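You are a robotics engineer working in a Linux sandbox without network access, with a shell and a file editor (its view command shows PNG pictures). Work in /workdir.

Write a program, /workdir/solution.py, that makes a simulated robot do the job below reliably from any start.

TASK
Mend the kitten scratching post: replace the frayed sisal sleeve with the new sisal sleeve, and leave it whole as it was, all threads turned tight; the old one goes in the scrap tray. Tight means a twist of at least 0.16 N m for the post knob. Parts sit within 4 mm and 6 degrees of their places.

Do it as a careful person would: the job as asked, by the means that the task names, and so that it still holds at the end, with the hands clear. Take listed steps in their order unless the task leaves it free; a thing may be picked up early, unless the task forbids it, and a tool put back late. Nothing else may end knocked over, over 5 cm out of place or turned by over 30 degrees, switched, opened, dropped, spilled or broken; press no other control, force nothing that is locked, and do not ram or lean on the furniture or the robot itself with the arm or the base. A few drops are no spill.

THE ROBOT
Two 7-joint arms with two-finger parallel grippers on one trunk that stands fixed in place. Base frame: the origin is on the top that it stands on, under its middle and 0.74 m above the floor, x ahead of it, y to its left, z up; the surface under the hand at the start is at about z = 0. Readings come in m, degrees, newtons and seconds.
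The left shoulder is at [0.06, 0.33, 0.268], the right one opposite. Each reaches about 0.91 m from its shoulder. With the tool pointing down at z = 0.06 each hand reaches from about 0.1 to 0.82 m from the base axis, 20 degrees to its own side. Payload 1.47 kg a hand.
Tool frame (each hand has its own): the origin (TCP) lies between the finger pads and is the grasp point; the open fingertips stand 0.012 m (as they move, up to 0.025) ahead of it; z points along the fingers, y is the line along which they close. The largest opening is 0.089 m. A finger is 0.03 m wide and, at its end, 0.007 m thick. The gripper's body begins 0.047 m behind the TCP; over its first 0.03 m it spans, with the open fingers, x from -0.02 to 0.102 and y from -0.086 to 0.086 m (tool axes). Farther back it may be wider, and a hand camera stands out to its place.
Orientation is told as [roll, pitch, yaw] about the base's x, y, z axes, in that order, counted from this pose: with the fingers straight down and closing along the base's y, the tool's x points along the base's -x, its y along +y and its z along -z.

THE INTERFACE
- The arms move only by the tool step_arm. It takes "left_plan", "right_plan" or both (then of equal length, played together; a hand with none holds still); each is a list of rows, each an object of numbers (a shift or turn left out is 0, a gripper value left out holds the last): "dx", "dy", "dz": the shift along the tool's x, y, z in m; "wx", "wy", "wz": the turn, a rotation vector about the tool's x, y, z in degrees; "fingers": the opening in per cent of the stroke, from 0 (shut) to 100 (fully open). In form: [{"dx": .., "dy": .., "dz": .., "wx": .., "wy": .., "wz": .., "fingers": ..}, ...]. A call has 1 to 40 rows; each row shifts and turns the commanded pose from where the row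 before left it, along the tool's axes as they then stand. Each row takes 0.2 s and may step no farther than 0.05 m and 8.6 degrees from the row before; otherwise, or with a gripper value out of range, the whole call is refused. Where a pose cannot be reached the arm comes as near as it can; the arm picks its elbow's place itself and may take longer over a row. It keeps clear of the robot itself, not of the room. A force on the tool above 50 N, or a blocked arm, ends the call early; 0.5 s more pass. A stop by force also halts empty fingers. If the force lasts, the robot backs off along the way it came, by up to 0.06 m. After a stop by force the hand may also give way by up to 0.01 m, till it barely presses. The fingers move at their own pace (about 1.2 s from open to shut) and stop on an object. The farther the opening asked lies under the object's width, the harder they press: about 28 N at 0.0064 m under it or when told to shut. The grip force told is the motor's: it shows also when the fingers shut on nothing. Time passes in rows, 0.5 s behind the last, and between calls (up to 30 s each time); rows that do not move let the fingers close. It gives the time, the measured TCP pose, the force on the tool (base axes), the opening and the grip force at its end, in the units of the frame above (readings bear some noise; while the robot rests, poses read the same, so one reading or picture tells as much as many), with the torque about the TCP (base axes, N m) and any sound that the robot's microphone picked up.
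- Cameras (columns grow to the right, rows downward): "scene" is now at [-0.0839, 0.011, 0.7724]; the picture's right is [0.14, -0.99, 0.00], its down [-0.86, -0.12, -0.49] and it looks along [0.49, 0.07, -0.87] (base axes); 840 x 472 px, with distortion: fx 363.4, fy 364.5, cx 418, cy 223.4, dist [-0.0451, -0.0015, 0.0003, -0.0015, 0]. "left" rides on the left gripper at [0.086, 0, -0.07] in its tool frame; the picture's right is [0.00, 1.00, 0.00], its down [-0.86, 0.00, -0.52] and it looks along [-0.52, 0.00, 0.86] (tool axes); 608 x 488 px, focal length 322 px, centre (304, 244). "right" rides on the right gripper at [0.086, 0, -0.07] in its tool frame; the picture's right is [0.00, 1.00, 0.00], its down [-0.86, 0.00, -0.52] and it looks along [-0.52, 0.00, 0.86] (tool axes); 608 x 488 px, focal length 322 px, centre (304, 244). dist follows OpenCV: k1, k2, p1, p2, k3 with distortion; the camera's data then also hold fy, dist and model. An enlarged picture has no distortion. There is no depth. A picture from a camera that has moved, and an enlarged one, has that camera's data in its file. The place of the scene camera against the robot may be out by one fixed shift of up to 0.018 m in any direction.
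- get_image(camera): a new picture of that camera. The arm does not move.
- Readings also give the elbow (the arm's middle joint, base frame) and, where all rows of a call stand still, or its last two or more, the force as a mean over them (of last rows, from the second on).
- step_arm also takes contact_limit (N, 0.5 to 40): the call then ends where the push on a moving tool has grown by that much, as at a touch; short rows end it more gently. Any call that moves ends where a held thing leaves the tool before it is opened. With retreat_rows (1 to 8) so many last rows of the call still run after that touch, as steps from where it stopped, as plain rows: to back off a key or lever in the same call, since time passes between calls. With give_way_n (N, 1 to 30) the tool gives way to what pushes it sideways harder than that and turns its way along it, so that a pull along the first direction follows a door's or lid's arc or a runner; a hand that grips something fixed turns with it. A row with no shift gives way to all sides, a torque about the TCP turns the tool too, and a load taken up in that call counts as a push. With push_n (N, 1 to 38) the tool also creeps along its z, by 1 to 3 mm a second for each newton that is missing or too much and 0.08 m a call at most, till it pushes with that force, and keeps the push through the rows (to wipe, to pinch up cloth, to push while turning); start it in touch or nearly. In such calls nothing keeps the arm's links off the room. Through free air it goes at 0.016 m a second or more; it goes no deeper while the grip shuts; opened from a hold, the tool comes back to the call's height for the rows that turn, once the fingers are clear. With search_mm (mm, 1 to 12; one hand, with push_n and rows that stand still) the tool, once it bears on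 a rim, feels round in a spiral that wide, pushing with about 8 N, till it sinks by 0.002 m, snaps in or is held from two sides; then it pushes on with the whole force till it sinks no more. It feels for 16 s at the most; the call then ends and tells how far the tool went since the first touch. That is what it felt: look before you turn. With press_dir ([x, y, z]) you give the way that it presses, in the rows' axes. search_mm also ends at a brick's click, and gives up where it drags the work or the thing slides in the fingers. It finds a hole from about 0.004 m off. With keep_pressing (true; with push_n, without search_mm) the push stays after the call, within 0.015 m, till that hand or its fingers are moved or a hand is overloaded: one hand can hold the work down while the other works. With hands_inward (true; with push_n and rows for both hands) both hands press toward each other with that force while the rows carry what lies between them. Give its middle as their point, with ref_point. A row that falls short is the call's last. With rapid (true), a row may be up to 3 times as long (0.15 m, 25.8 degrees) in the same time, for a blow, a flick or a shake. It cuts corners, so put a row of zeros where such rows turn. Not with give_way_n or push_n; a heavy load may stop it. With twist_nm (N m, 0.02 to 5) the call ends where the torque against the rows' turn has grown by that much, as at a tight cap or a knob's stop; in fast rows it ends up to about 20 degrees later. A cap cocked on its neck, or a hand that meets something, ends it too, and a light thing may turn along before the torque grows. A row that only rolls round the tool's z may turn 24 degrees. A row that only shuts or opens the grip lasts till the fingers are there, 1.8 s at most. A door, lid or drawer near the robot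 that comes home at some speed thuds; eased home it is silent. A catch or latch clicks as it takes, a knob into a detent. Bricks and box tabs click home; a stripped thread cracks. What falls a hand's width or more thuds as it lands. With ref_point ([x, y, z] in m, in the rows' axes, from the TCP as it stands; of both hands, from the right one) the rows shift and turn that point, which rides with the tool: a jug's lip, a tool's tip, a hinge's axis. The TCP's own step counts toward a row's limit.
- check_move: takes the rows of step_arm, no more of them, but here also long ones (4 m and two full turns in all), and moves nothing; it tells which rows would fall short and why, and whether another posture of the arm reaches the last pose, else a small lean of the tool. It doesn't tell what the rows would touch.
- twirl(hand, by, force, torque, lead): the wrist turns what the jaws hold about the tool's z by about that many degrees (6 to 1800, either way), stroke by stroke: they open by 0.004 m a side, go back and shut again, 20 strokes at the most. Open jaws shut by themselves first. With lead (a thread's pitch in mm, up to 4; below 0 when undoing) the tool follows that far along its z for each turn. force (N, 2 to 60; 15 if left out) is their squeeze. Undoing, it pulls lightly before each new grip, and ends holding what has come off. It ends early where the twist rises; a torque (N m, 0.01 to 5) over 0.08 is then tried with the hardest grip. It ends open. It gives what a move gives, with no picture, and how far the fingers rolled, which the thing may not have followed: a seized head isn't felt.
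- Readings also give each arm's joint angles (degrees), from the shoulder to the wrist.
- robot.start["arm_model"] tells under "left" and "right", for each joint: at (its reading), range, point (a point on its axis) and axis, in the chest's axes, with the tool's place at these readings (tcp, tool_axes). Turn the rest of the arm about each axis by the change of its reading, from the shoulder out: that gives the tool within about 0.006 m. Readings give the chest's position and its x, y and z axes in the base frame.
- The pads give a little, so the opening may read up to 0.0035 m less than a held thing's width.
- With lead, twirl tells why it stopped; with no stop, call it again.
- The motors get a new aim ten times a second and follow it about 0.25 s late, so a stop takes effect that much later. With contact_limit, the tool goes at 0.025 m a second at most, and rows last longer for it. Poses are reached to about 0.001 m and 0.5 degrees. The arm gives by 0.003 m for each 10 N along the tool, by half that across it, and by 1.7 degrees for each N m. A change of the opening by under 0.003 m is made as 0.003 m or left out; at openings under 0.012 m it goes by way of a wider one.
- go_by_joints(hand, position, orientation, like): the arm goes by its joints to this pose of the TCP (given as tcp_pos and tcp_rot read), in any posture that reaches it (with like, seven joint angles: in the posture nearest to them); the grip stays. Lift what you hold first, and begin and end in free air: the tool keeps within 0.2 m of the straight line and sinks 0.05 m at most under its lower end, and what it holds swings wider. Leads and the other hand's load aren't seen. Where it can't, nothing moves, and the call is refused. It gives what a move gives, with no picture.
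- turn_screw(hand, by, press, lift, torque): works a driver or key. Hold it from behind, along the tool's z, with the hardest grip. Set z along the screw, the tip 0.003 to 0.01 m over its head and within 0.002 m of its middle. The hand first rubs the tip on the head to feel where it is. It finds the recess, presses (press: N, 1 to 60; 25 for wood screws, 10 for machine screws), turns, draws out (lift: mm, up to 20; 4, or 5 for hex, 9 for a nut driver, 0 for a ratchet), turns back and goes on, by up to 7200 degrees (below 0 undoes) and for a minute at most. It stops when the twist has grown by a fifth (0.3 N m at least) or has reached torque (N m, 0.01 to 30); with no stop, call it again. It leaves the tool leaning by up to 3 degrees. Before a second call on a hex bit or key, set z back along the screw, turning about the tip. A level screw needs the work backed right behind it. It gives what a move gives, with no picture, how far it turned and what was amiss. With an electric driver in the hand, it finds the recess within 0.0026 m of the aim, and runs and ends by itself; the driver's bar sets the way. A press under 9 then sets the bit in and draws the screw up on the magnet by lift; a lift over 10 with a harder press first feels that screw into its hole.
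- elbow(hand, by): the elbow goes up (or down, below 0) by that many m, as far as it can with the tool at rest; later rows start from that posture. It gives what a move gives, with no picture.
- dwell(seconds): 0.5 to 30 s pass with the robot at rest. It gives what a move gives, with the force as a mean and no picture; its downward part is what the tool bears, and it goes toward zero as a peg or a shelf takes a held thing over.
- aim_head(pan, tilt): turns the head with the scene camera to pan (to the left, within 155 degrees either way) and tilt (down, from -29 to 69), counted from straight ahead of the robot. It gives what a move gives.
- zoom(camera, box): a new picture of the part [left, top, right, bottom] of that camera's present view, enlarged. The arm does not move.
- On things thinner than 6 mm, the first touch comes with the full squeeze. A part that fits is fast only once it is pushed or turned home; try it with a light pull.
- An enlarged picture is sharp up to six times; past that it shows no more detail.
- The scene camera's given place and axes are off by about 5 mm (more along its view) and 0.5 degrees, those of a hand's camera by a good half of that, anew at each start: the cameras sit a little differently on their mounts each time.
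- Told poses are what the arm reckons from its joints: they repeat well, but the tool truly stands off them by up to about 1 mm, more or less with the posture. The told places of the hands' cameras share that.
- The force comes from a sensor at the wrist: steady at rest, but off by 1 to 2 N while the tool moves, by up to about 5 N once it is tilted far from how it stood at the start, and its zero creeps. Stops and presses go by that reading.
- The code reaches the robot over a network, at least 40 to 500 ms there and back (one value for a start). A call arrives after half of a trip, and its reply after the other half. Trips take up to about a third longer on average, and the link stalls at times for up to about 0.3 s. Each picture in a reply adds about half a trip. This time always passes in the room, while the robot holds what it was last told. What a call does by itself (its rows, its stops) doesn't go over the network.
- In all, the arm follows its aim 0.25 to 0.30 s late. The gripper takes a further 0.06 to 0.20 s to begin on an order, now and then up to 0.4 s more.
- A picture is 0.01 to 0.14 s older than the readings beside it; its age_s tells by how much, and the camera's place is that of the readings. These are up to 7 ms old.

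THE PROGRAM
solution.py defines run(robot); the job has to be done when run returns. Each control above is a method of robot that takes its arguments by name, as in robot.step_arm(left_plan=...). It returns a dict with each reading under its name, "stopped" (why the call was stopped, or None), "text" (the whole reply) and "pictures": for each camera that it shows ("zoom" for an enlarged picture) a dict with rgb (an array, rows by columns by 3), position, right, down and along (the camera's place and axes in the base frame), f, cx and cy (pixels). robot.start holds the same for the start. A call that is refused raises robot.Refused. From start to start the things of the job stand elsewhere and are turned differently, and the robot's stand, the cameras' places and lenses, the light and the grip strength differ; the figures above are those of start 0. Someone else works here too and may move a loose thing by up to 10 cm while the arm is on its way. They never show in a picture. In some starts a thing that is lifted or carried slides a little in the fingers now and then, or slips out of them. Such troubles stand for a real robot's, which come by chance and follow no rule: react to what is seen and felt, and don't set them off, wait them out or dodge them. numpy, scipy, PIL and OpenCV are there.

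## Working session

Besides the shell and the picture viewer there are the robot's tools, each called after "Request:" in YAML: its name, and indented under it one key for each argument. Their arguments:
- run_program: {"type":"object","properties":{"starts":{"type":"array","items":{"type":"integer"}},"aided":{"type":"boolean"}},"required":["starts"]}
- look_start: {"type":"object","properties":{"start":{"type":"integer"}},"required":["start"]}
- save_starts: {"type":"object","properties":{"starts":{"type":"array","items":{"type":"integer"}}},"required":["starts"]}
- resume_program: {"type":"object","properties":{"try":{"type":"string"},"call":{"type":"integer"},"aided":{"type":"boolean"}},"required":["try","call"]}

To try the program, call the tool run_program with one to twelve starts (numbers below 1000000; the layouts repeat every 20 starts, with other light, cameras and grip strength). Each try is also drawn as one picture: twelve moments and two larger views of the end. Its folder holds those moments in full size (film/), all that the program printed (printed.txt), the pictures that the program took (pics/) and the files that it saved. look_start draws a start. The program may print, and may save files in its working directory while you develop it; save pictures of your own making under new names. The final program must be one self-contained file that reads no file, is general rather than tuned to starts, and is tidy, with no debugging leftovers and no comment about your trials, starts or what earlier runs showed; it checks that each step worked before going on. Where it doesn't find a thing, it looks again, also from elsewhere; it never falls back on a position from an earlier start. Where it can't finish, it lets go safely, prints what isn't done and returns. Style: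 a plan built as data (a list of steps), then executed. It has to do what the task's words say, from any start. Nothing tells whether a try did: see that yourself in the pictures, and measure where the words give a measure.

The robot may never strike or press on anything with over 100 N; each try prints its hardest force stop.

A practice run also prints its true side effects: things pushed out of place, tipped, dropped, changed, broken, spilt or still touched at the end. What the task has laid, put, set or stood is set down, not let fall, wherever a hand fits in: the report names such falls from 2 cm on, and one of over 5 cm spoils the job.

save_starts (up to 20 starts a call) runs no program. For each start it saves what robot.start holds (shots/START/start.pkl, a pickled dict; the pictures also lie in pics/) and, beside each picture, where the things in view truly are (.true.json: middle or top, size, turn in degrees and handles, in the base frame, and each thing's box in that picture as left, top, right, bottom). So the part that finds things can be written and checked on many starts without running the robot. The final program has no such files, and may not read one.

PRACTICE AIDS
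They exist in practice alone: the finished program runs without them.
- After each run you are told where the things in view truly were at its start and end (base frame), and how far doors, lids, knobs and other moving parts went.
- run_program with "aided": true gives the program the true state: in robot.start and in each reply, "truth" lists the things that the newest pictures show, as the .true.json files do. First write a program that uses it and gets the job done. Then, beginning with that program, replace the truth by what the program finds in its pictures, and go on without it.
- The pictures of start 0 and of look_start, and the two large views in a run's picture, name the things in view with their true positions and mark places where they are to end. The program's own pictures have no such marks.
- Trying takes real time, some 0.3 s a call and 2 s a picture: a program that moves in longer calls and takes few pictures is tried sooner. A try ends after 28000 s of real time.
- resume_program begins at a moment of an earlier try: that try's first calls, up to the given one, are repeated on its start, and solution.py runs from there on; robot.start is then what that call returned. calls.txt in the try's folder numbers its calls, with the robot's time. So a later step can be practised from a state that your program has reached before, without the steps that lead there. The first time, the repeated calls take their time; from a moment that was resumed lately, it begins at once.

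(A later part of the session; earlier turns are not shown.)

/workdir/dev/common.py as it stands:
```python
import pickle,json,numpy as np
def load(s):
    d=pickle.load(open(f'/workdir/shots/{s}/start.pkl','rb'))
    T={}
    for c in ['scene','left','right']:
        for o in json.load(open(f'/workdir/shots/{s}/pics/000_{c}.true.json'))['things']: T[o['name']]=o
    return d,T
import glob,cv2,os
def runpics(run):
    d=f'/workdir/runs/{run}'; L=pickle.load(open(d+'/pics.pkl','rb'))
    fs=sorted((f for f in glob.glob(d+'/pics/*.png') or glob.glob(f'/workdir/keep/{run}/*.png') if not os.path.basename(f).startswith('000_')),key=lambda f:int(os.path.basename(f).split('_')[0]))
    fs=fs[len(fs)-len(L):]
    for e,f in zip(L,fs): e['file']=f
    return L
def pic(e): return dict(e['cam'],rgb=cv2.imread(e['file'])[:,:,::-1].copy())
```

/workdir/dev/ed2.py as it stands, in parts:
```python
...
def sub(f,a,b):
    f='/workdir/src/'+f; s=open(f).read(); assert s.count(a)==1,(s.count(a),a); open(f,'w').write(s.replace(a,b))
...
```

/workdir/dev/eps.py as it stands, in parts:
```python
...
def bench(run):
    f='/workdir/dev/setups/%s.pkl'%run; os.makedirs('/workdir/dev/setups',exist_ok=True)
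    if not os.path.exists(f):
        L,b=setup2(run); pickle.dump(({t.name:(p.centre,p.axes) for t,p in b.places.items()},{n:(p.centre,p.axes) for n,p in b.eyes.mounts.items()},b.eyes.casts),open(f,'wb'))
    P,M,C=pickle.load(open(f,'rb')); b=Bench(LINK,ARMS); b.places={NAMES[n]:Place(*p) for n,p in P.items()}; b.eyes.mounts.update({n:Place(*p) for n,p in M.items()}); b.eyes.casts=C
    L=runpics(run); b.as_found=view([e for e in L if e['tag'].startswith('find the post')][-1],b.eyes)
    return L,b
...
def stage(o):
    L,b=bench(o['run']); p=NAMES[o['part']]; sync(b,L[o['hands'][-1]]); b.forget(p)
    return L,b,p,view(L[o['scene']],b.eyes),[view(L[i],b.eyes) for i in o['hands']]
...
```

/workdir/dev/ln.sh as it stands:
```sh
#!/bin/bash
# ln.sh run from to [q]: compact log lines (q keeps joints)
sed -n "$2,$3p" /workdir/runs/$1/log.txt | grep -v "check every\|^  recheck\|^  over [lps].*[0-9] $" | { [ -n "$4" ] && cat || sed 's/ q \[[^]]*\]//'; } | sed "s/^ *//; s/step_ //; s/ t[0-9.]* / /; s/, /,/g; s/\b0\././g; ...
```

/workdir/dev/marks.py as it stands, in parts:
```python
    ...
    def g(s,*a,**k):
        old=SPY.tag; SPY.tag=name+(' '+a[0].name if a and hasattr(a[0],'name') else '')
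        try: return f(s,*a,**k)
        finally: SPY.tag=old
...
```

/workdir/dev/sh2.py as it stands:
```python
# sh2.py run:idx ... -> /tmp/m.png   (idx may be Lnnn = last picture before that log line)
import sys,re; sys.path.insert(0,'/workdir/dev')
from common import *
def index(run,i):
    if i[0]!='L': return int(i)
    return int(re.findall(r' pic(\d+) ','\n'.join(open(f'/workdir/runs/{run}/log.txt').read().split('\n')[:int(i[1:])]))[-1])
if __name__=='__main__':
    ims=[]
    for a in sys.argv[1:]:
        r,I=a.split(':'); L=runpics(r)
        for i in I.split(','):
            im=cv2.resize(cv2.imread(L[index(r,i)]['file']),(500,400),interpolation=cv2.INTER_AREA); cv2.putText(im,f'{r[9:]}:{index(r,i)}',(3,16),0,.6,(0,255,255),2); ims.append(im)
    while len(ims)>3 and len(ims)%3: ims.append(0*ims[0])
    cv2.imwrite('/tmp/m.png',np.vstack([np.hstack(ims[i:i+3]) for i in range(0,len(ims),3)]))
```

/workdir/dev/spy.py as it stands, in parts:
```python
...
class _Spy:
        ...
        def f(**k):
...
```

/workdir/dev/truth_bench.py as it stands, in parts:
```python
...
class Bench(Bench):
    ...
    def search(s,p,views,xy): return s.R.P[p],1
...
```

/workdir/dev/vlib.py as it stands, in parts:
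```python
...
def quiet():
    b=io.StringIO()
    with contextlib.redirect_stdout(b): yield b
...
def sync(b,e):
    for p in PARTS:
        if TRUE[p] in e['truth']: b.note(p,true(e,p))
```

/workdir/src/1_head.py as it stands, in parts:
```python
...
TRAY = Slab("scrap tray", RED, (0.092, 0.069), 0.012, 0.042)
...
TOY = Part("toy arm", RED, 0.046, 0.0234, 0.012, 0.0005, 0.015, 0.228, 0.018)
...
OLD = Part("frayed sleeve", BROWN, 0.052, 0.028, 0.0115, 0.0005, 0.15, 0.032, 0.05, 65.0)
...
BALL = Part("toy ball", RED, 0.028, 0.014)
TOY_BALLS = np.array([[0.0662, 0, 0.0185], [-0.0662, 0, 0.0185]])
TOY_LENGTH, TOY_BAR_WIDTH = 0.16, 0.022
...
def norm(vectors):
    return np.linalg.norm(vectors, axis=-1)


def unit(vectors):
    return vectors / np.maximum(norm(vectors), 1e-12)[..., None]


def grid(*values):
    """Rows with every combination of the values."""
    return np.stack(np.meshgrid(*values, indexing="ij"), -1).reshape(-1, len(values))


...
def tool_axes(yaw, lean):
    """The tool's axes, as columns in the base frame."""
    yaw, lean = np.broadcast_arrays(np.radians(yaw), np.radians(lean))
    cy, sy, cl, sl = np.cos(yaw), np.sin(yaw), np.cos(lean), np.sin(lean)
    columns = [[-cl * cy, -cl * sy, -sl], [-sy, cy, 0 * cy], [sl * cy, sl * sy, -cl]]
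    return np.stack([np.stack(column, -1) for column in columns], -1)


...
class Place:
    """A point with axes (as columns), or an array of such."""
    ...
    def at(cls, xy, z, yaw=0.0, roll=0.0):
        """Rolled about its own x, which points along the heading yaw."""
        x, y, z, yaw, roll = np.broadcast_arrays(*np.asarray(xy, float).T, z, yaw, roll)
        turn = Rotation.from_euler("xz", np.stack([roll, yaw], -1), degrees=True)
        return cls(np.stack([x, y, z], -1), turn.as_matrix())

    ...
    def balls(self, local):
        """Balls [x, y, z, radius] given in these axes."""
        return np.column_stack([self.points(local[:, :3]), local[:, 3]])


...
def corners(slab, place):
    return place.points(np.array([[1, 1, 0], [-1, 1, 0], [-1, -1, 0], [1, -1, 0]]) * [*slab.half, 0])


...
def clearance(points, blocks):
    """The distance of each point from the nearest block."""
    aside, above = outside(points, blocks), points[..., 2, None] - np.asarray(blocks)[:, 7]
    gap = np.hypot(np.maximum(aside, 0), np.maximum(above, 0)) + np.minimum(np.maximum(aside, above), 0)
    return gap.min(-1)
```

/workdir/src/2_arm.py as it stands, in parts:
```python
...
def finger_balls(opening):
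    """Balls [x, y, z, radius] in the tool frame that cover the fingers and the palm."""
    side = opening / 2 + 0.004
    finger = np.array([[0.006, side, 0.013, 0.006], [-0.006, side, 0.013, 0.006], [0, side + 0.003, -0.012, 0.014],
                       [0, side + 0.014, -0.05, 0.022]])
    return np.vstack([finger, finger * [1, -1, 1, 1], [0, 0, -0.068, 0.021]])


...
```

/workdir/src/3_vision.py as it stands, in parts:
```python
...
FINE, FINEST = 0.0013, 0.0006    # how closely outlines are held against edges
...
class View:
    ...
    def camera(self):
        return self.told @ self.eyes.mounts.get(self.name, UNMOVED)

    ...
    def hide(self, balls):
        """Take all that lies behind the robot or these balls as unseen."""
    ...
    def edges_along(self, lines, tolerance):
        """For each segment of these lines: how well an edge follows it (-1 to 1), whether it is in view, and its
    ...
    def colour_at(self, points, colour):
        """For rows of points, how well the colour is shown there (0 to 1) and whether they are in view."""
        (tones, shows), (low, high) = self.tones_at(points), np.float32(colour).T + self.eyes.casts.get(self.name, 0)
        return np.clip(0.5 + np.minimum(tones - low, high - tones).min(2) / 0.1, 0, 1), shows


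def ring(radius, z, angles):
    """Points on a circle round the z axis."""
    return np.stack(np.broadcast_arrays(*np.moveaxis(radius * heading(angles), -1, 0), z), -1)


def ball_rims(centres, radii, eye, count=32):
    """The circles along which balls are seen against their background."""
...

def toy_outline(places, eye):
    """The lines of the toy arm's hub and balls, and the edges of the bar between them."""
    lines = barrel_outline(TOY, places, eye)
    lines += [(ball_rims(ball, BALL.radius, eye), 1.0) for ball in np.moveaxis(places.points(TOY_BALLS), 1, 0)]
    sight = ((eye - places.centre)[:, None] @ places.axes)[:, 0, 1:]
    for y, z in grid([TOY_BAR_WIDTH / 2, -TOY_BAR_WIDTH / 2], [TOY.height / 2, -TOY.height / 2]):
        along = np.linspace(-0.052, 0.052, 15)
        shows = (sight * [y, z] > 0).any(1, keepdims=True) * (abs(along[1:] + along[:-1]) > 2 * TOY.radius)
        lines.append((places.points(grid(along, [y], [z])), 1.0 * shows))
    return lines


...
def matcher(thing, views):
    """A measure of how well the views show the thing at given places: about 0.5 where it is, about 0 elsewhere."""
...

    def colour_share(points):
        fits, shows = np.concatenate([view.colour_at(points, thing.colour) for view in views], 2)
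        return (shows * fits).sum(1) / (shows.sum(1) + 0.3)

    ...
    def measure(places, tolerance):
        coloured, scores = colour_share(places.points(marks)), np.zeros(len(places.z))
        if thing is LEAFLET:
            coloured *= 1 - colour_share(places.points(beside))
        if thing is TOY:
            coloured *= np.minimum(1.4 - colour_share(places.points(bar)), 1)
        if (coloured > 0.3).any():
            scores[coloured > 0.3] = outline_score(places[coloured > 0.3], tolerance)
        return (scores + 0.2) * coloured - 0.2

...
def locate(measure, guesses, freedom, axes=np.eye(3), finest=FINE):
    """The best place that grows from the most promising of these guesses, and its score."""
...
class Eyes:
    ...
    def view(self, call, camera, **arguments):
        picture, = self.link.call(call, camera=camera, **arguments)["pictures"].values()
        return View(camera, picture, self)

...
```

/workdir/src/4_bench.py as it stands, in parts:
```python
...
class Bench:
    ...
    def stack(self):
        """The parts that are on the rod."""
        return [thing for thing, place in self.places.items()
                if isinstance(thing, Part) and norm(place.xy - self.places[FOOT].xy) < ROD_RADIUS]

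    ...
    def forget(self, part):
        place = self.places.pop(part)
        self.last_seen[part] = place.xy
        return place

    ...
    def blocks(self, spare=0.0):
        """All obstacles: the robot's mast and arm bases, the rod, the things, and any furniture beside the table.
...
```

View /tmp/m.png

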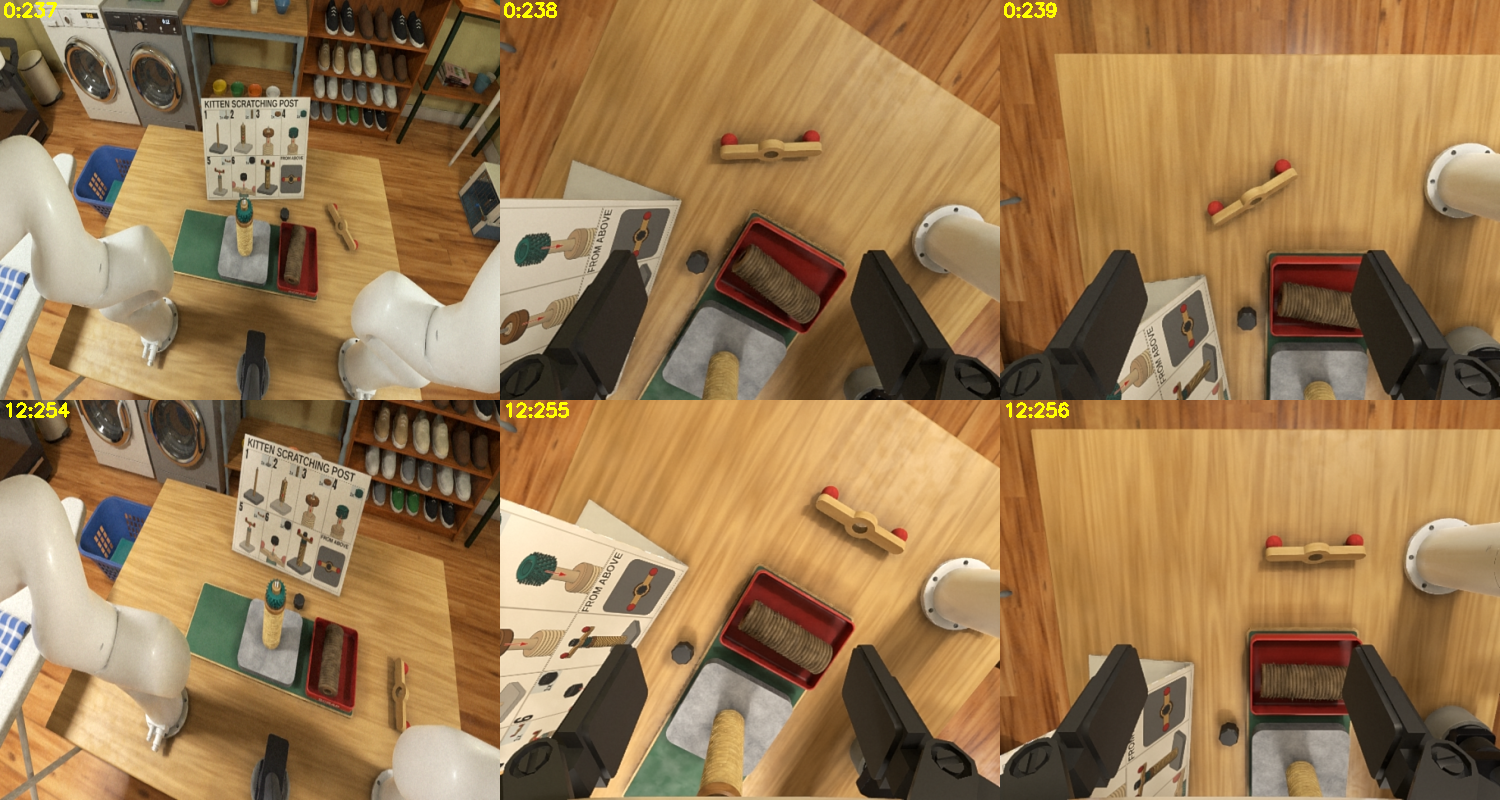

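```bash
cd /workdir && cat > /tmp/e.py <<'E'
exec(open('/workdir/dev/ed2.py').read())
V='3_vision.py'
sub(V,'''def toy_outline(places, eye):''','''def behind_bar(places, points, eye):
    """For rows of points of the toy arm's balls, whether its bar hides them from the eye."""
    local, sight = (((each - places.centre[:, None]) @ places.axes)[..., 1:] for each in (points, eye))
    aside = abs(local[..., 0] * sight[..., 1] - local[..., 1] * sight[..., 0])
    return (aside < abs(sight) @ [TOY.height / 2, TOY_BAR_WIDTH / 2]) & (sight[..., 1] < 0)


def toy_outline(places, eye):''')
sub(V,'''    lines += [(ball_rims(ball, BALL.radius, eye), 1.0) for ball in np.moveaxis(places.points(TOY_BALLS), 1, 0)]
''','''    for rim in np.moveaxis(ball_rims(places.points(TOY_BALLS), BALL.radius, eye), 1, 0):
        lines.append((rim, 1.0 - behind_bar(places, rim[:, 1:], eye)))
''')
sub(V,'''    def colour_share(points):
        fits, shows = np.concatenate([view.colour_at(points, thing.colour) for view in views], 2)
        return''','''    def colour_share(places, local):
        points = places.points(local)
        fits, shows = np.concatenate([view.colour_at(points, thing.colour) for view in views], 2)
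        if thing is TOY and local is marks:
            shows *= ~np.hstack([behind_bar(places, points, view.camera.centre) for view in views])
        return''')
sub(V,'colour_share(places.points(marks))','colour_share(places, marks)')
sub(V,'colour_share(places.points(beside))','colour_share(places, beside)')
sub(V,'colour_share(places.points(bar))','colour_share(places, bar)')
E
python3 /tmp/e.py; cat > /tmp/a.py <<'E'
import sys; sys.argv=['x']
exec(open('/workdir/dev/eps.py').read())
E=[o for f in sorted(glob.glob('/workdir/dev/setups/eps_*.pkl')) for o in pickle.load(open(f,'rb'))]
print([k for k,o in enumerate(E) if o['part']=='toy arm'])
for k in (34,37,50,52):
    o=E[k]; L,b,p,S,H=stage(o); c=o['t']['centre']; g=grid(np.arange(0,360,8),[o['t']['tilt']],np.arange(0,180,10) if p is TOY else [0])
    G=Place.at(c[:2],c[2],g[:,0],g[:,1])@Place.at((0,0),-.0125*(p is TOY),g[:,2])
    pl,sc=locate(b.matcher(p,H+[S]),G,(.002,.002,.002,3,3,3))
    print(k,pl.centre,'fit %.0fmm %d %.2f |'%(1000*norm(pl.centre-c),pl.tilt,sc),*['%.2f'%matcher(p,[v])(pl[None],FINE)[0] for v in [S]+H],flush=True)
E
export OMP_NUM_THREADS=1; python3 /tmp/a.py & python3 dev/v_eps.py 2,3 37 52; wait
```

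```text
[8, 9, 20, 25, 33, 34, 35, 36, 37, 50, 51, 52, 62, 63]
34 [ 0.416 -0.279  0.024] fit 13mm 119 0.47 | 0.45 0.47 0.46
37 [ 0.413 -0.303  0.023] fit 13mm 119 0.39 | 0.09 0.48 0.48 -0.20 0.38 -0.20 -0.20
50 [ 0.339 -0.42   0.021] fit 13mm 118 0.44 | 0.26 0.54 0.49
52 [ 0.279 -0.336  0.025] fit 13mm 120 0.34 | 0.07 0.43 0.48 -0.20 0.34 -0.20 -0.20
37 toy 0.30 1mm 6° 28s | X0.08 187mm 39° 33s
52 toy 0.30 3mm 5° 27s | 0.35 1mm 4° 20s
```

```bash
cd /workdir && cat > /tmp/a.py <<'E'
import sys; sys.argv=['x']
exec(open('/workdir/dev/eps.py').read())
E=[o for f in sorted(glob.glob('/workdir/dev/setups/eps_*.pkl')) for o in pickle.load(open(f,'rb'))]
o=E[37]; L,b,p,S,H=stage(o); T=Place(*o['place']); b.last_seen[p]=np.zeros(2)
for n in (2,3,4):
    print(H[n-1].camera.xy, norm(H[n-1].camera.xy-T.xy))
    with quiet(): pl,sc=b.search(p,[S]+H[:n],H[1].camera.xy)
    print(n,pl.centre,sc)
E
export OMP_NUM_THREADS=1; python3 /tmp/a.py & python3 dev/v_eps.py 2 8 9 20 25 33 34 35 36 50 51 62 63; wait
```

```text
8 toy 0.59 0mm 1° 25s
9 toy 0.48 1mm 0° 34s
20 toy 0.49 0mm 1° 22s
[ 0.418 -0.387] 0.0838571711235024
2 [ 0.413 -0.303  0.023] 0.29508729240343695
[0.291 0.232] 0.5488334226304975
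3 [ 0.413 -0.303  0.023] 0.29317823873448284
[ 0.263 -0.2  ] 0.18186027393809945
4 [ 0.413 -0.303  0.023] 0.31132597598823125
25 toy 0.51 1mm 4° 28s
33 toy 0.45 1mm 3° 33s
34 toy 0.46 1mm 3° 32s
35 toy 0.52 0mm 0° 29s
36 toy 0.41 0mm 0° 33s
50 toy 0.39 2mm 4° 28s
51 toy 0.34 4mm 3° 24s
62 toy 0.53 0mm 0° 35s
63 toy 0.44 1mm 0° 32s
```

```bash
cd /workdir; for r in 3 11 12; do grep -n "confirm frayed" runs/029_start$r/log.txt | cut -c1-110; echo; done
```

```text
235:   #148 pic44 {'camera': 'left'} confirm frayed sleeve
238:  confirm frayed sleeve 0.39 [0.2857 0.0092 0.0583] 76 119.0
262:   #163 pic49 {'camera': 'left'} confirm frayed sleeve
265:  confirm frayed sleeve 0.29 [0.3768 0.1382 0.077 ] 3 58.8
268:   #166 pic50 {'camera': 'left'} confirm frayed sleeve
271:  confirm frayed sleeve 0.28 [0.3825 0.1421 0.077 ] 8 49.2
274:   #169 pic51 {'camera': 'left'} confirm frayed sleeve
277:  confirm frayed sleeve 0.09 [0.3816 0.1468 0.077 ] 8 78.4
341:   #201 pic67 {'camera': 'left'} confirm frayed sleeve
344:  confirm frayed sleeve 0.29 [0.3734 0.1398 0.0746] 5 -3.9
368:   #216 pic72 {'camera': 'left'} confirm frayed sleeve
371:  confirm frayed sleeve 0.13 [ 0.3745 -0.0164  0.075 ] 0 2.4
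403:   #233 pic79 {'camera': 'left'} confirm frayed sleeve
406:  confirm frayed sleeve 0.17 [ 0.3725 -0.0125  0.0758] 180 115.9
433:   #248 pic84 {'camera': 'left'} confirm frayed sleeve
436:  confirm frayed sleeve 0.16 [0.3791 0.1354 0.075 ] 0 60.0

234:   #150 pic44 {'camera': 'left'} confirm frayed sleeve
236:  confirm frayed sleeve 0.52 [ 0.2822 -0.1278  0.04  ] 90 89.0
259:   #165 pic49 {'camera': 'left'} confirm frayed sleeve
262:  confirm frayed sleeve 0.12 [0.4418 0.0922 0.075 ] 0 57.9
281:   #177 pic53 {'camera': 'left'} confirm frayed sleeve
284:  confirm frayed sleeve 0.28 [0.4252 0.0875 0.0758] 5 4.7
309:   #192 pic58 {'camera': 'left'} confirm frayed sleeve
313:  confirm frayed sleeve 0.16 [ 0.3298 -0.2433  0.075 ] 0 -35.1

230:   #147 pic44 {'camera': 'left'} confirm frayed sleeve
233:  confirm frayed sleeve 0.39 [0.2903 0.0389 0.3016] 23 -2.2
253:   #161 pic49 {'camera': 'left'} confirm frayed sleeve
256:  confirm frayed sleeve 0.15 [0.4396 0.0754 0.075 ] 0 -85.9
324:   #193 pic65 {'camera': 'left'} confirm frayed sleeve
326:  confirm frayed sleeve 0.43 [0.4382 0.0768 0.0745] 2 37.9
329:   #196 pic66 {'camera': 'left'} confirm frayed sleeve
332:  confirm frayed sleeve 0.23 [0.4399 0.0804 0.0745] 2 59.5
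358:   #211 pic71 {'camera': 'left'} confirm frayed sleeve
361:  confirm frayed sleeve 0.36 [ 0.4431 -0.0689  0.0753] 6 37.3
365:   #214 pic72 {'camera': 'left'} confirm frayed sleeve
368:  confirm frayed sleeve 0.11 [ 0.431  -0.074   0.0753] 6 27.6
434:   #248 pic88 {'camera': 'left'} confirm frayed sleeve
436:  confirm frayed sleeve 0.35 [ 0.4418 -0.0775  0.0803] 178 -86.8
468:   #265 pic95 {'camera': 'left'} confirm frayed sleeve
469:  confirm frayed sleeve 0.42 [0.4332 0.0777 0.075 ] 0 151.2
475:   #270 pic96 {'camera': 'left'} confirm frayed sleeve
478:  confirm frayed sleeve 0.17 [0.4333 0.0768 0.075 ] 0 150.6
542:   #302 pic112 {'camera': 'left'} confirm frayed sleeve
545:  confirm frayed sleeve 0.33 [0.436  0.0835 0.0773] 5 -9.5
580:   #321 pic121 {'camera': 'left'} confirm frayed sleeve
581:  confirm frayed sleeve 0.51 [ 0.2895 -0.1203  0.04  ] 90 -91.6
```

```bash
cd /workdir && python3 dev/sh2.py 029_start3:51,72 029_start11:49,58 029_start12:49,72
```

```text
(no output)
```

View /tmp/m.png

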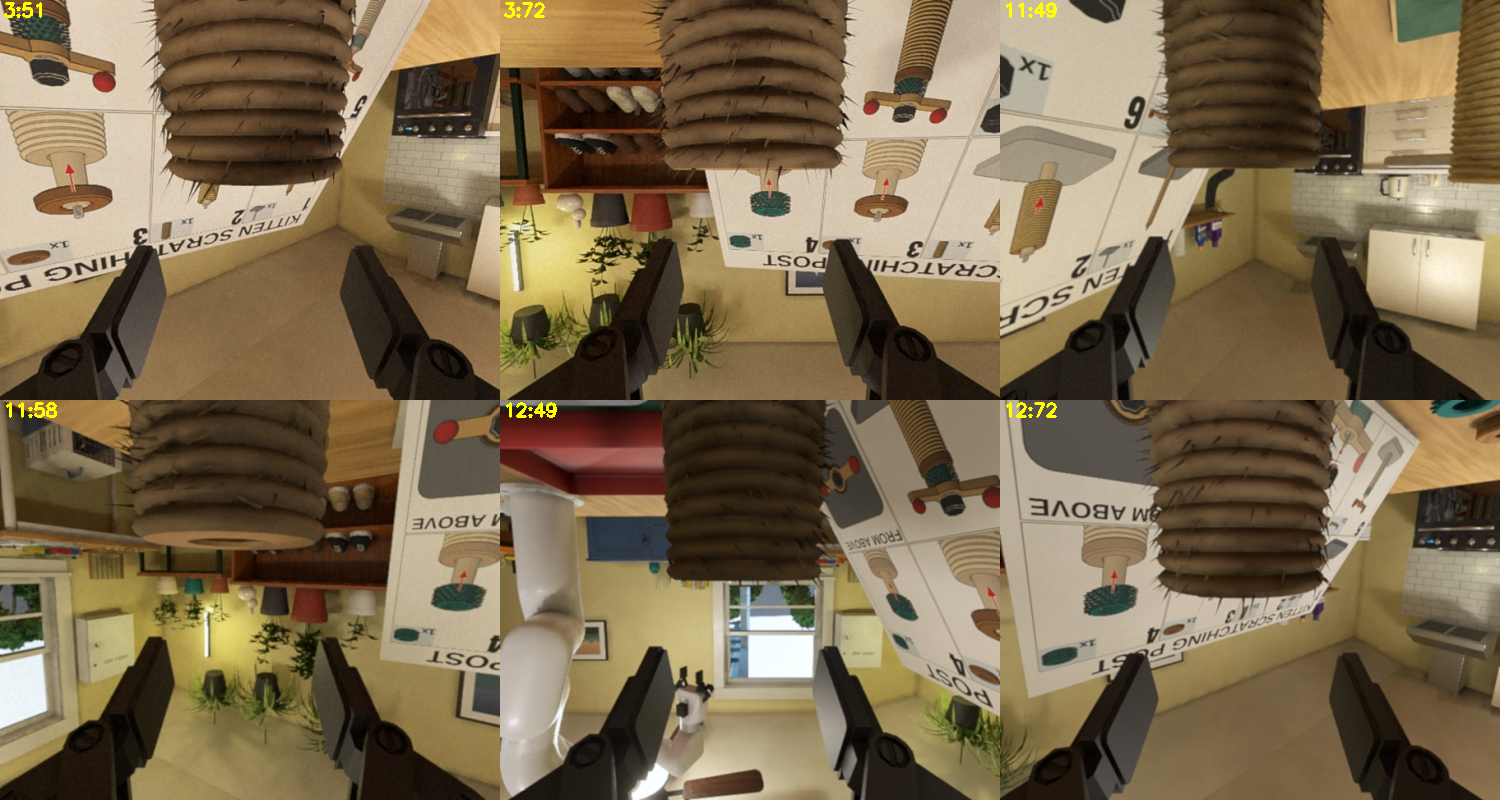

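```bash
cd /workdir && cat > /tmp/a.py <<'E'
import sys; sys.argv=['x']
exec(open('/workdir/dev/eps.py').read())
E=[o for f in sorted(glob.glob('/workdir/dev/setups/eps_*.pkl')) for o in pickle.load(open(f,'rb'))]
for k,o in enumerate(E[:25]):
    if 'sleeve' in o['part']: print(k,o['run'],o['part'][:3],o['t']['centre'],o['t']['tilt'],file=sys.stderr)
print(*['%s:%d'%(E[k]['run'],E[k]['hands'][0]) for k in (38,68,69,64,19)],'%s:%d'%(E[19]['run'],E[19]['scene']))
E
python3 dev/sh2.py $(python3 /tmp/a.py); grep -n "^== recover" runs/029_start1/log.txt runs/029_start8/log.txt
```

```text
runs/029_start1/log.txt:223:== recover frayed sleeve 536.6
runs/029_start1/log.txt:515:== recover frayed sleeve 1286.4
runs/029_start8/log.txt:215:== recover frayed sleeve 519.5
runs/029_start8/log.txt:400:== recover frayed sleeve 967.00 028_start10 fra [0.276, -0.129, 0.04] 90
1 028_start10 new [0.468, 0.04, 0.074] 41
2 028_start13 fra [0.298, -0.005, 0.097] 36
3 028_start16 fra [0.269, -0.082, 0.054] 78
4 028_start16 new [0.311, 0.137, 0.303] 21
5 028_start16 new [0.312, 0.116, 0.304] 18
10 028_start18 fra [0.276, -0.127, 0.054] 79
11 028_start18 fra [0.439, 0.224, 0.075] 0
12 028_start2 fra [0.312, -0.165, 0.055] 78
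13 028_start2 new [0.307, 0.0, 0.303] 21
14 028_start2 new [0.446, -0.065, 0.068] 51
15 028_start2 new [0.453, 0.019, 0.034] 84
16 028_start5 fra [0.432, 0.004, 0.075] 0
17 028_start5 new [0.221, 0.33, 0.036] 90
18 028_start5 new [0.453, 0.116, 0.067] 128
19 028_start6 fra [0.021, 0.173, 0.026] 90
21 028_start9 fra [0.425, -0.011, 0.058] 90
22 028_start9 new [0.471, 0.01, 0.107] 0
23 028_start9 new [0.381, 0.155, 0.075] 0
24 028_start9 new [0.468, 0.231, 0.04] 90
```

View /tmp/m.png

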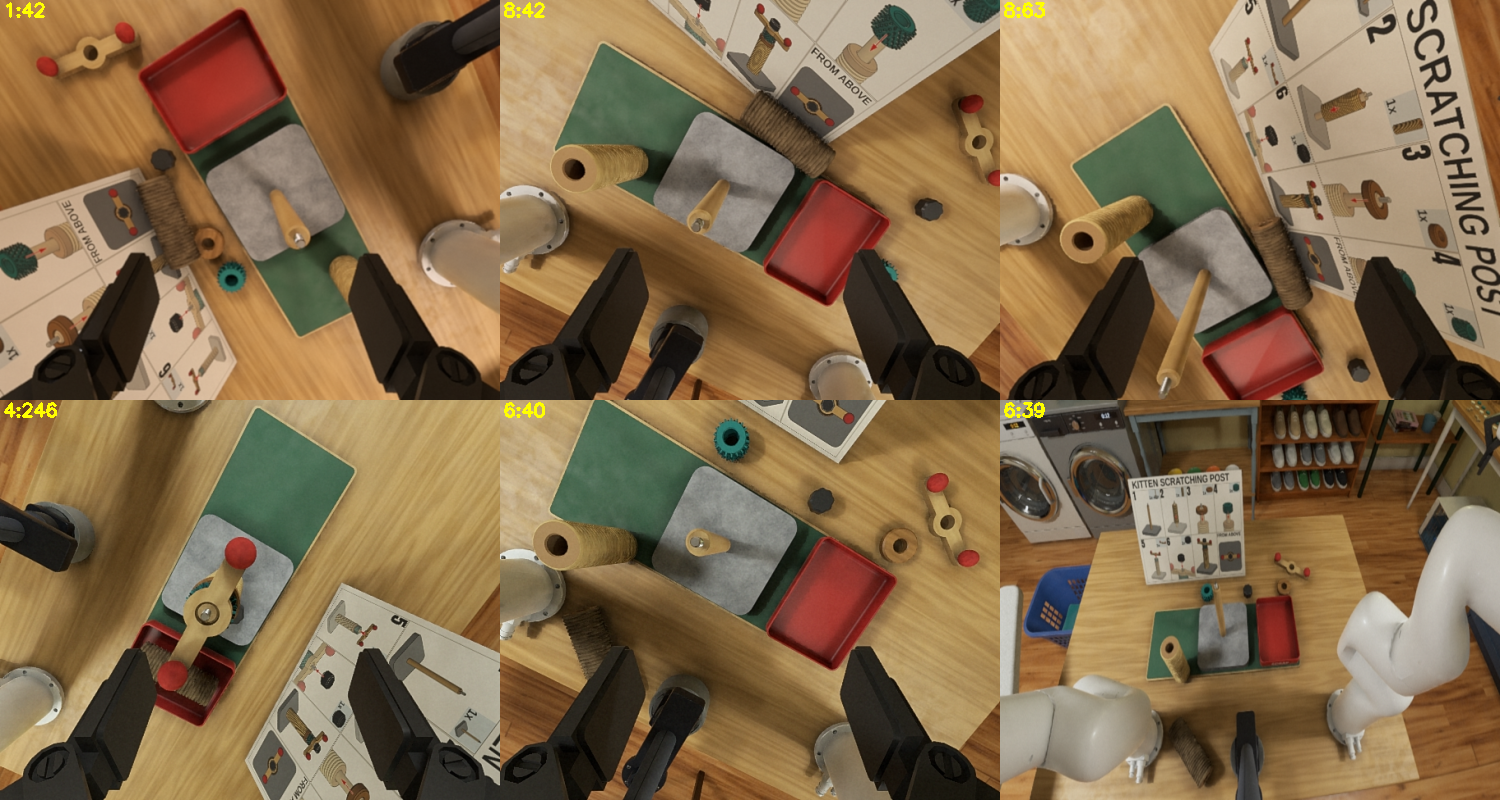

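```bash
cd /workdir && grep -n "right height" runs/029_start7/log.txt; n=$(grep -n "right height" runs/029_start7/log.txt | head -1 | cut -d: -f1); bash dev/ln.sh 029_start7 $((n-24)) $((n+26)); python3 dev/sh2.py 029_start7:L$((n-18)),L$((n-4)),L$((n+5)),L$((n+8)),L$((n+22)),L$((n+40))
```

```text
262:recover frayed sleeve: the frayed sleeve did not come to rest at the right height
472:recover frayed sleeve: the frayed sleeve did not come to rest at the right height
#153 l [.3641,-.0199,.1414] [.0,-15.3,77.6] F [-.5,.3,.0] w .066 .1 
#154 pic44 l confirm frayed sleeve
confirm frayed sleeve .27 [ .3551 -.068 .0556] 78 167.6
#155 l [.3657,-.0202,.1401] [.0,-15.2,77.7] F [-.7,.4,.0] w .066 .1 
#156 l [.3658,-.0199,.0659] [.0,-15.2,77.7] F [-.4,.0,.1] w .066 .0 
#157 pic45 l recover frayed sleeve
#158 l [.3657,-.0201,.0663] [-.1,-15.2,77.6] F [-.5,.2,.2] w .0548 28.5 
T frayed sisal sleeve [.356,-.068,.056] -12.0 77
#159 pic46 l lift frayed sleeve
#160 l [.3661,-.0204,.1256] [.2,-14.8,77.6] F [-.3,.5,-2.2] w .0548 28.4 
T frayed sisal sleeve [.356,-.068,.116] -12.0 78
#161 pic47 {'camera': 'scene','box': [335,107,613,384]} in_hand frayed sleeve
slid .27 2.3 -4.1 -2.8
#162 pic48 l in_hand frayed sleeve
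#164 l [.3275,-.1697,.0864] [-.1,-2.9,30.0] F [-.4,-.5,-1.9] w .0548 27.5 
T frayed sisal sleeve [.285,-.195,.087] -60.0 90
#165 l [.3271,-.1711,.0644] [-.1,-2.9,30.0] F [-.3,-.9,-.8] w .0548 28.0 TOUCH
T frayed sisal sleeve [.285,-.196,.065] -61.0 90
recover frayed sleeve: frayed sleeve did not come to rest at right height
== let go safely 584.9
#166 l [.3271,-.1702,.1034] [-.1,-2.9,30.0] F [-.6,.1,-2.0] w .0548 28.0 
T frayed sisal sleeve [.285,-.195,.104] -60.0 90
#167 pic49 {'camera': 'scene','box': [401,144,693,437]} in_hand frayed sleeve
T frayed sisal sleeve [.285,-.195,.104] -61.0 90
slid .20 -1.2 -1.1 .5
#168 pic50 l in_hand frayed sleeve
T frayed sisal sleeve [.285,-.195,.104] -60.0 90
T frayed sisal sleeve [.285,-.195,.104] -60.0 89
#170 l [.3269,-.1699,.084] [-.1,-2.0,30.0] F [-1.0,-.2,-1.9] w .0548 28.0 
T frayed sisal sleeve [.284,-.195,.085] -60.0 90
#171 l [.3273,-.1705,.0642] [-.2,-2.1,30.0] F [-.3,-.6,-.7] w .0548 28.1 TOUCH
T frayed sisal sleeve [.285,-.195,.065] -60.0 90
#172 l [.3271,-.1707,.0638] [-.1,-2.3,29.8] F [-1.0,-1.0,-.8] w .0548 27.6 TOUCH
T frayed sisal sleeve [.284,-.195,.065] -61.0 90
T scrap tray inside [.29,-.077,.014] -90.0 None
T scrap tray [.29,-.077,.026] -90.0 0
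#173 l [.3271,-.1698,.0641] [.1,-1.8,29.8] F [-.6,-.3,-.6] w .0848 .1 
T toy arm [.311,-.275,.02] -128.0 0
T frayed sisal sleeve [.29,-.201,.027] -68.0 90
#174 l [.3272,-.17,.0732] [.5,-2.0,29.8] F [-.5,-.3,-.2] w .0848 .0 
#176 l [.3054,.6205,.4825] [-.4,-.2,-129.8] F [-.6,.1,-.6] w .0848 .1 
== recover frayed sleeve 612.2
```

View /tmp/m.png

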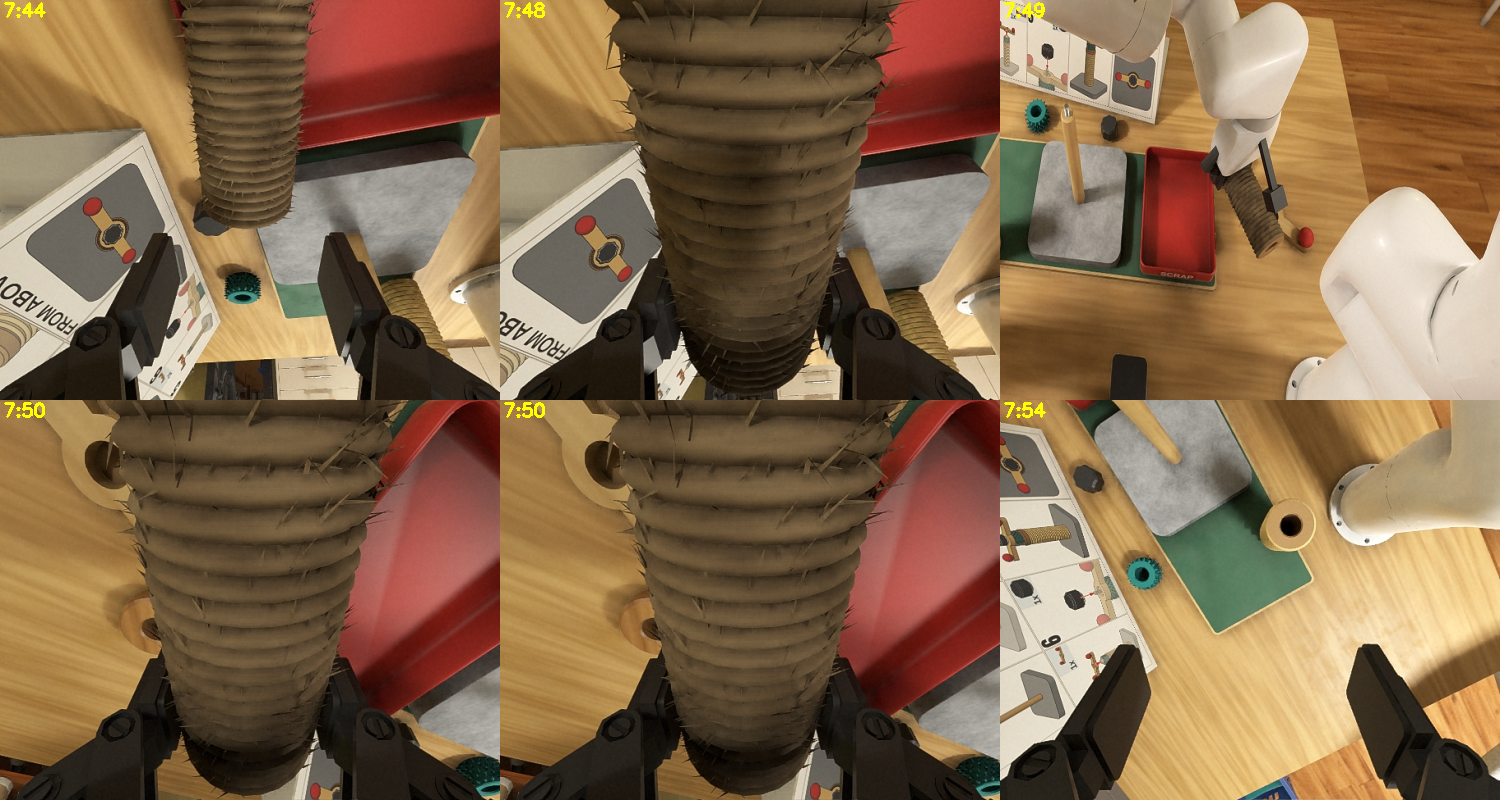

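```bash
cd /workdir && grep -n "scrap tray" runs/029_start7/log.txt | head -14 | cut -c1-120; cat > /tmp/a.py <<'E'
import sys; sys.argv=['x']
exec(open('/workdir/dev/w_eps.py').read())
L,b=bench('029_start7'); print(b.places[TRAY].xy,b.places[TRAY].yaw, corners(TRAY,b.places[TRAY]))
sync(b,L[48]); b.forget(OLD)
for z in (.086,.056,.026):
    t=Place(np.array([.3275,-.1697,z]),tool_axes(30,3)); f=t.balls(finger_balls(.066)); print((clearance(f[:,:3],b.blocks(.015))-f[:,3]).round(3))
E
python3 /tmp/a.py
```

```text
10:  survey scrap tray [ 0.29  -0.064] 0.2 0.61
18:  over scrap tray 0.61 0.61 0.1 -0.0 -0.0 
69:  over scrap tray 0.61 0.64 0.7 0.7 -0.3 
107:  over scrap tray 0.62 0.65 0.7 0.5 -0.2 
139:  over scrap tray 0.62 0.65 0.8 0.5 -0.2 
169:  over scrap tray 0.57 0.63 1.0 -0.5 -0.6 
200:  over scrap tray 0.63 0.65 0.8 0.5 -0.2 
280:      T scrap tray inside [0.29, -0.077, 0.014] -90.0 None
281:      T scrap tray [0.29, -0.077, 0.026] -90.0 0
306:  over scrap tray 0.57 0.61 0.9 1.1 0.0 
387:  over scrap tray 0.58 0.62 1.0 0.8 0.1 
399:  over scrap tray 0.62 0.73 -1.7 0.8 0.5 
411:  over scrap tray 0.59 0.63 -2.1 -2.0 0.1 
423:  over scrap tray 0.58 0.62 0.9 0.8 0.1 
[ 0.291 -0.079] 0.6773983984440326 [[ 0.382 -0.009  0.042]
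 [ 0.198 -0.011  0.042]
 [ 0.199 -0.149  0.042]
 [ 0.383 -0.147  0.042]]
[0.025 0.026 0.042 0.073 0.026 0.026 0.043 0.073 0.092]
[-0.004  0.001  0.013  0.044 -0.004 -0.003  0.013  0.043  0.063]
[-0.005 -0.003 -0.008  0.015 -0.015 -0.005 -0.017  0.013  0.034]
```

```bash
cd /workdir && cat > /tmp/a.py <<'E'
import sys; sys.argv=['x']
exec(open('/workdir/dev/eps.py').read())
E=[o for f in sorted(glob.glob('/workdir/dev/setups/eps_*.pkl')) for o in pickle.load(open(f,'rb'))]
R=np.arange(.023,.0311,.001); Z=np.linspace(-.074,.074,21)
for nm in ('fra','new'):
  acc=np.zeros((len(R),20)); n=np.zeros(20)
  for k,o in enumerate(E):
    if not o['part'].startswith(nm): continue
    L,b,p,S,H=stage(o); T=Place(*o['place']); b.hide(H,(p,))
    for v in H[:2]:
        sight=v.camera.centre-T.centre; out=sight-(sight@T.axis)*T.axis; F=Place(T.centre,np.stack([unit(out),np.cross(T.axis,unit(out)),T.axis],-1))
        for s in (1,-1):
            lines=np.array([F.points(ring(r,Z,s*np.degrees(np.arccos(min(1,r/norm(out)))))) for r in R])
            f,sh,_=v.edges_along(lines,FINE); acc+=f*sh; n+=sh[4]
  a=acc/n; a=(a+a[:,::-1])/2
  print(nm); print(np.column_stack([R*1000,100*a[:,:10]]).round().astype(int))
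E
OMP_NUM_THREADS=1 python3 /tmp/a.py
```

```text
fra
[[23  1  3  4  4  5  5  4  4  4  3]
 [24  8 10 11 11 12 10  9  9  7  6]
 [25 19 21 20 19 19 17 15 15 13 13]
 [26 30 31 28 26 25 25 23 22 22 23]
 [27 43 42 40 41 38 39 38 37 39 38]
 [28 45 45 44 48 45 43 45 45 47 46]
 [29 33 33 35 37 36 35 37 38 39 36]
 [30 15 17 20 20 22 22 24 24 24 22]
 [31  5  6  9  9 11 13 14 13 14 12]]
new
[[23  4  7  9  9  8  7  7  6  5  5]
 [24 10 13 13 10  9  9  7  7  7  8]
 [25 16 16 14 12 12 12 12 12 11 11]
 [26 21 24 24 23 23 22 23 23 23 23]
 [27 40 46 47 46 44 43 44 45 44 44]
 [28 54 58 61 62 59 57 56 57 56 58]
 [29 39 41 42 43 42 41 41 40 39 39]
 [30 20 21 22 21 22 20 19 19 19 19]
 [31  8  9  9  9 10  7  6  6  7  7]]
```

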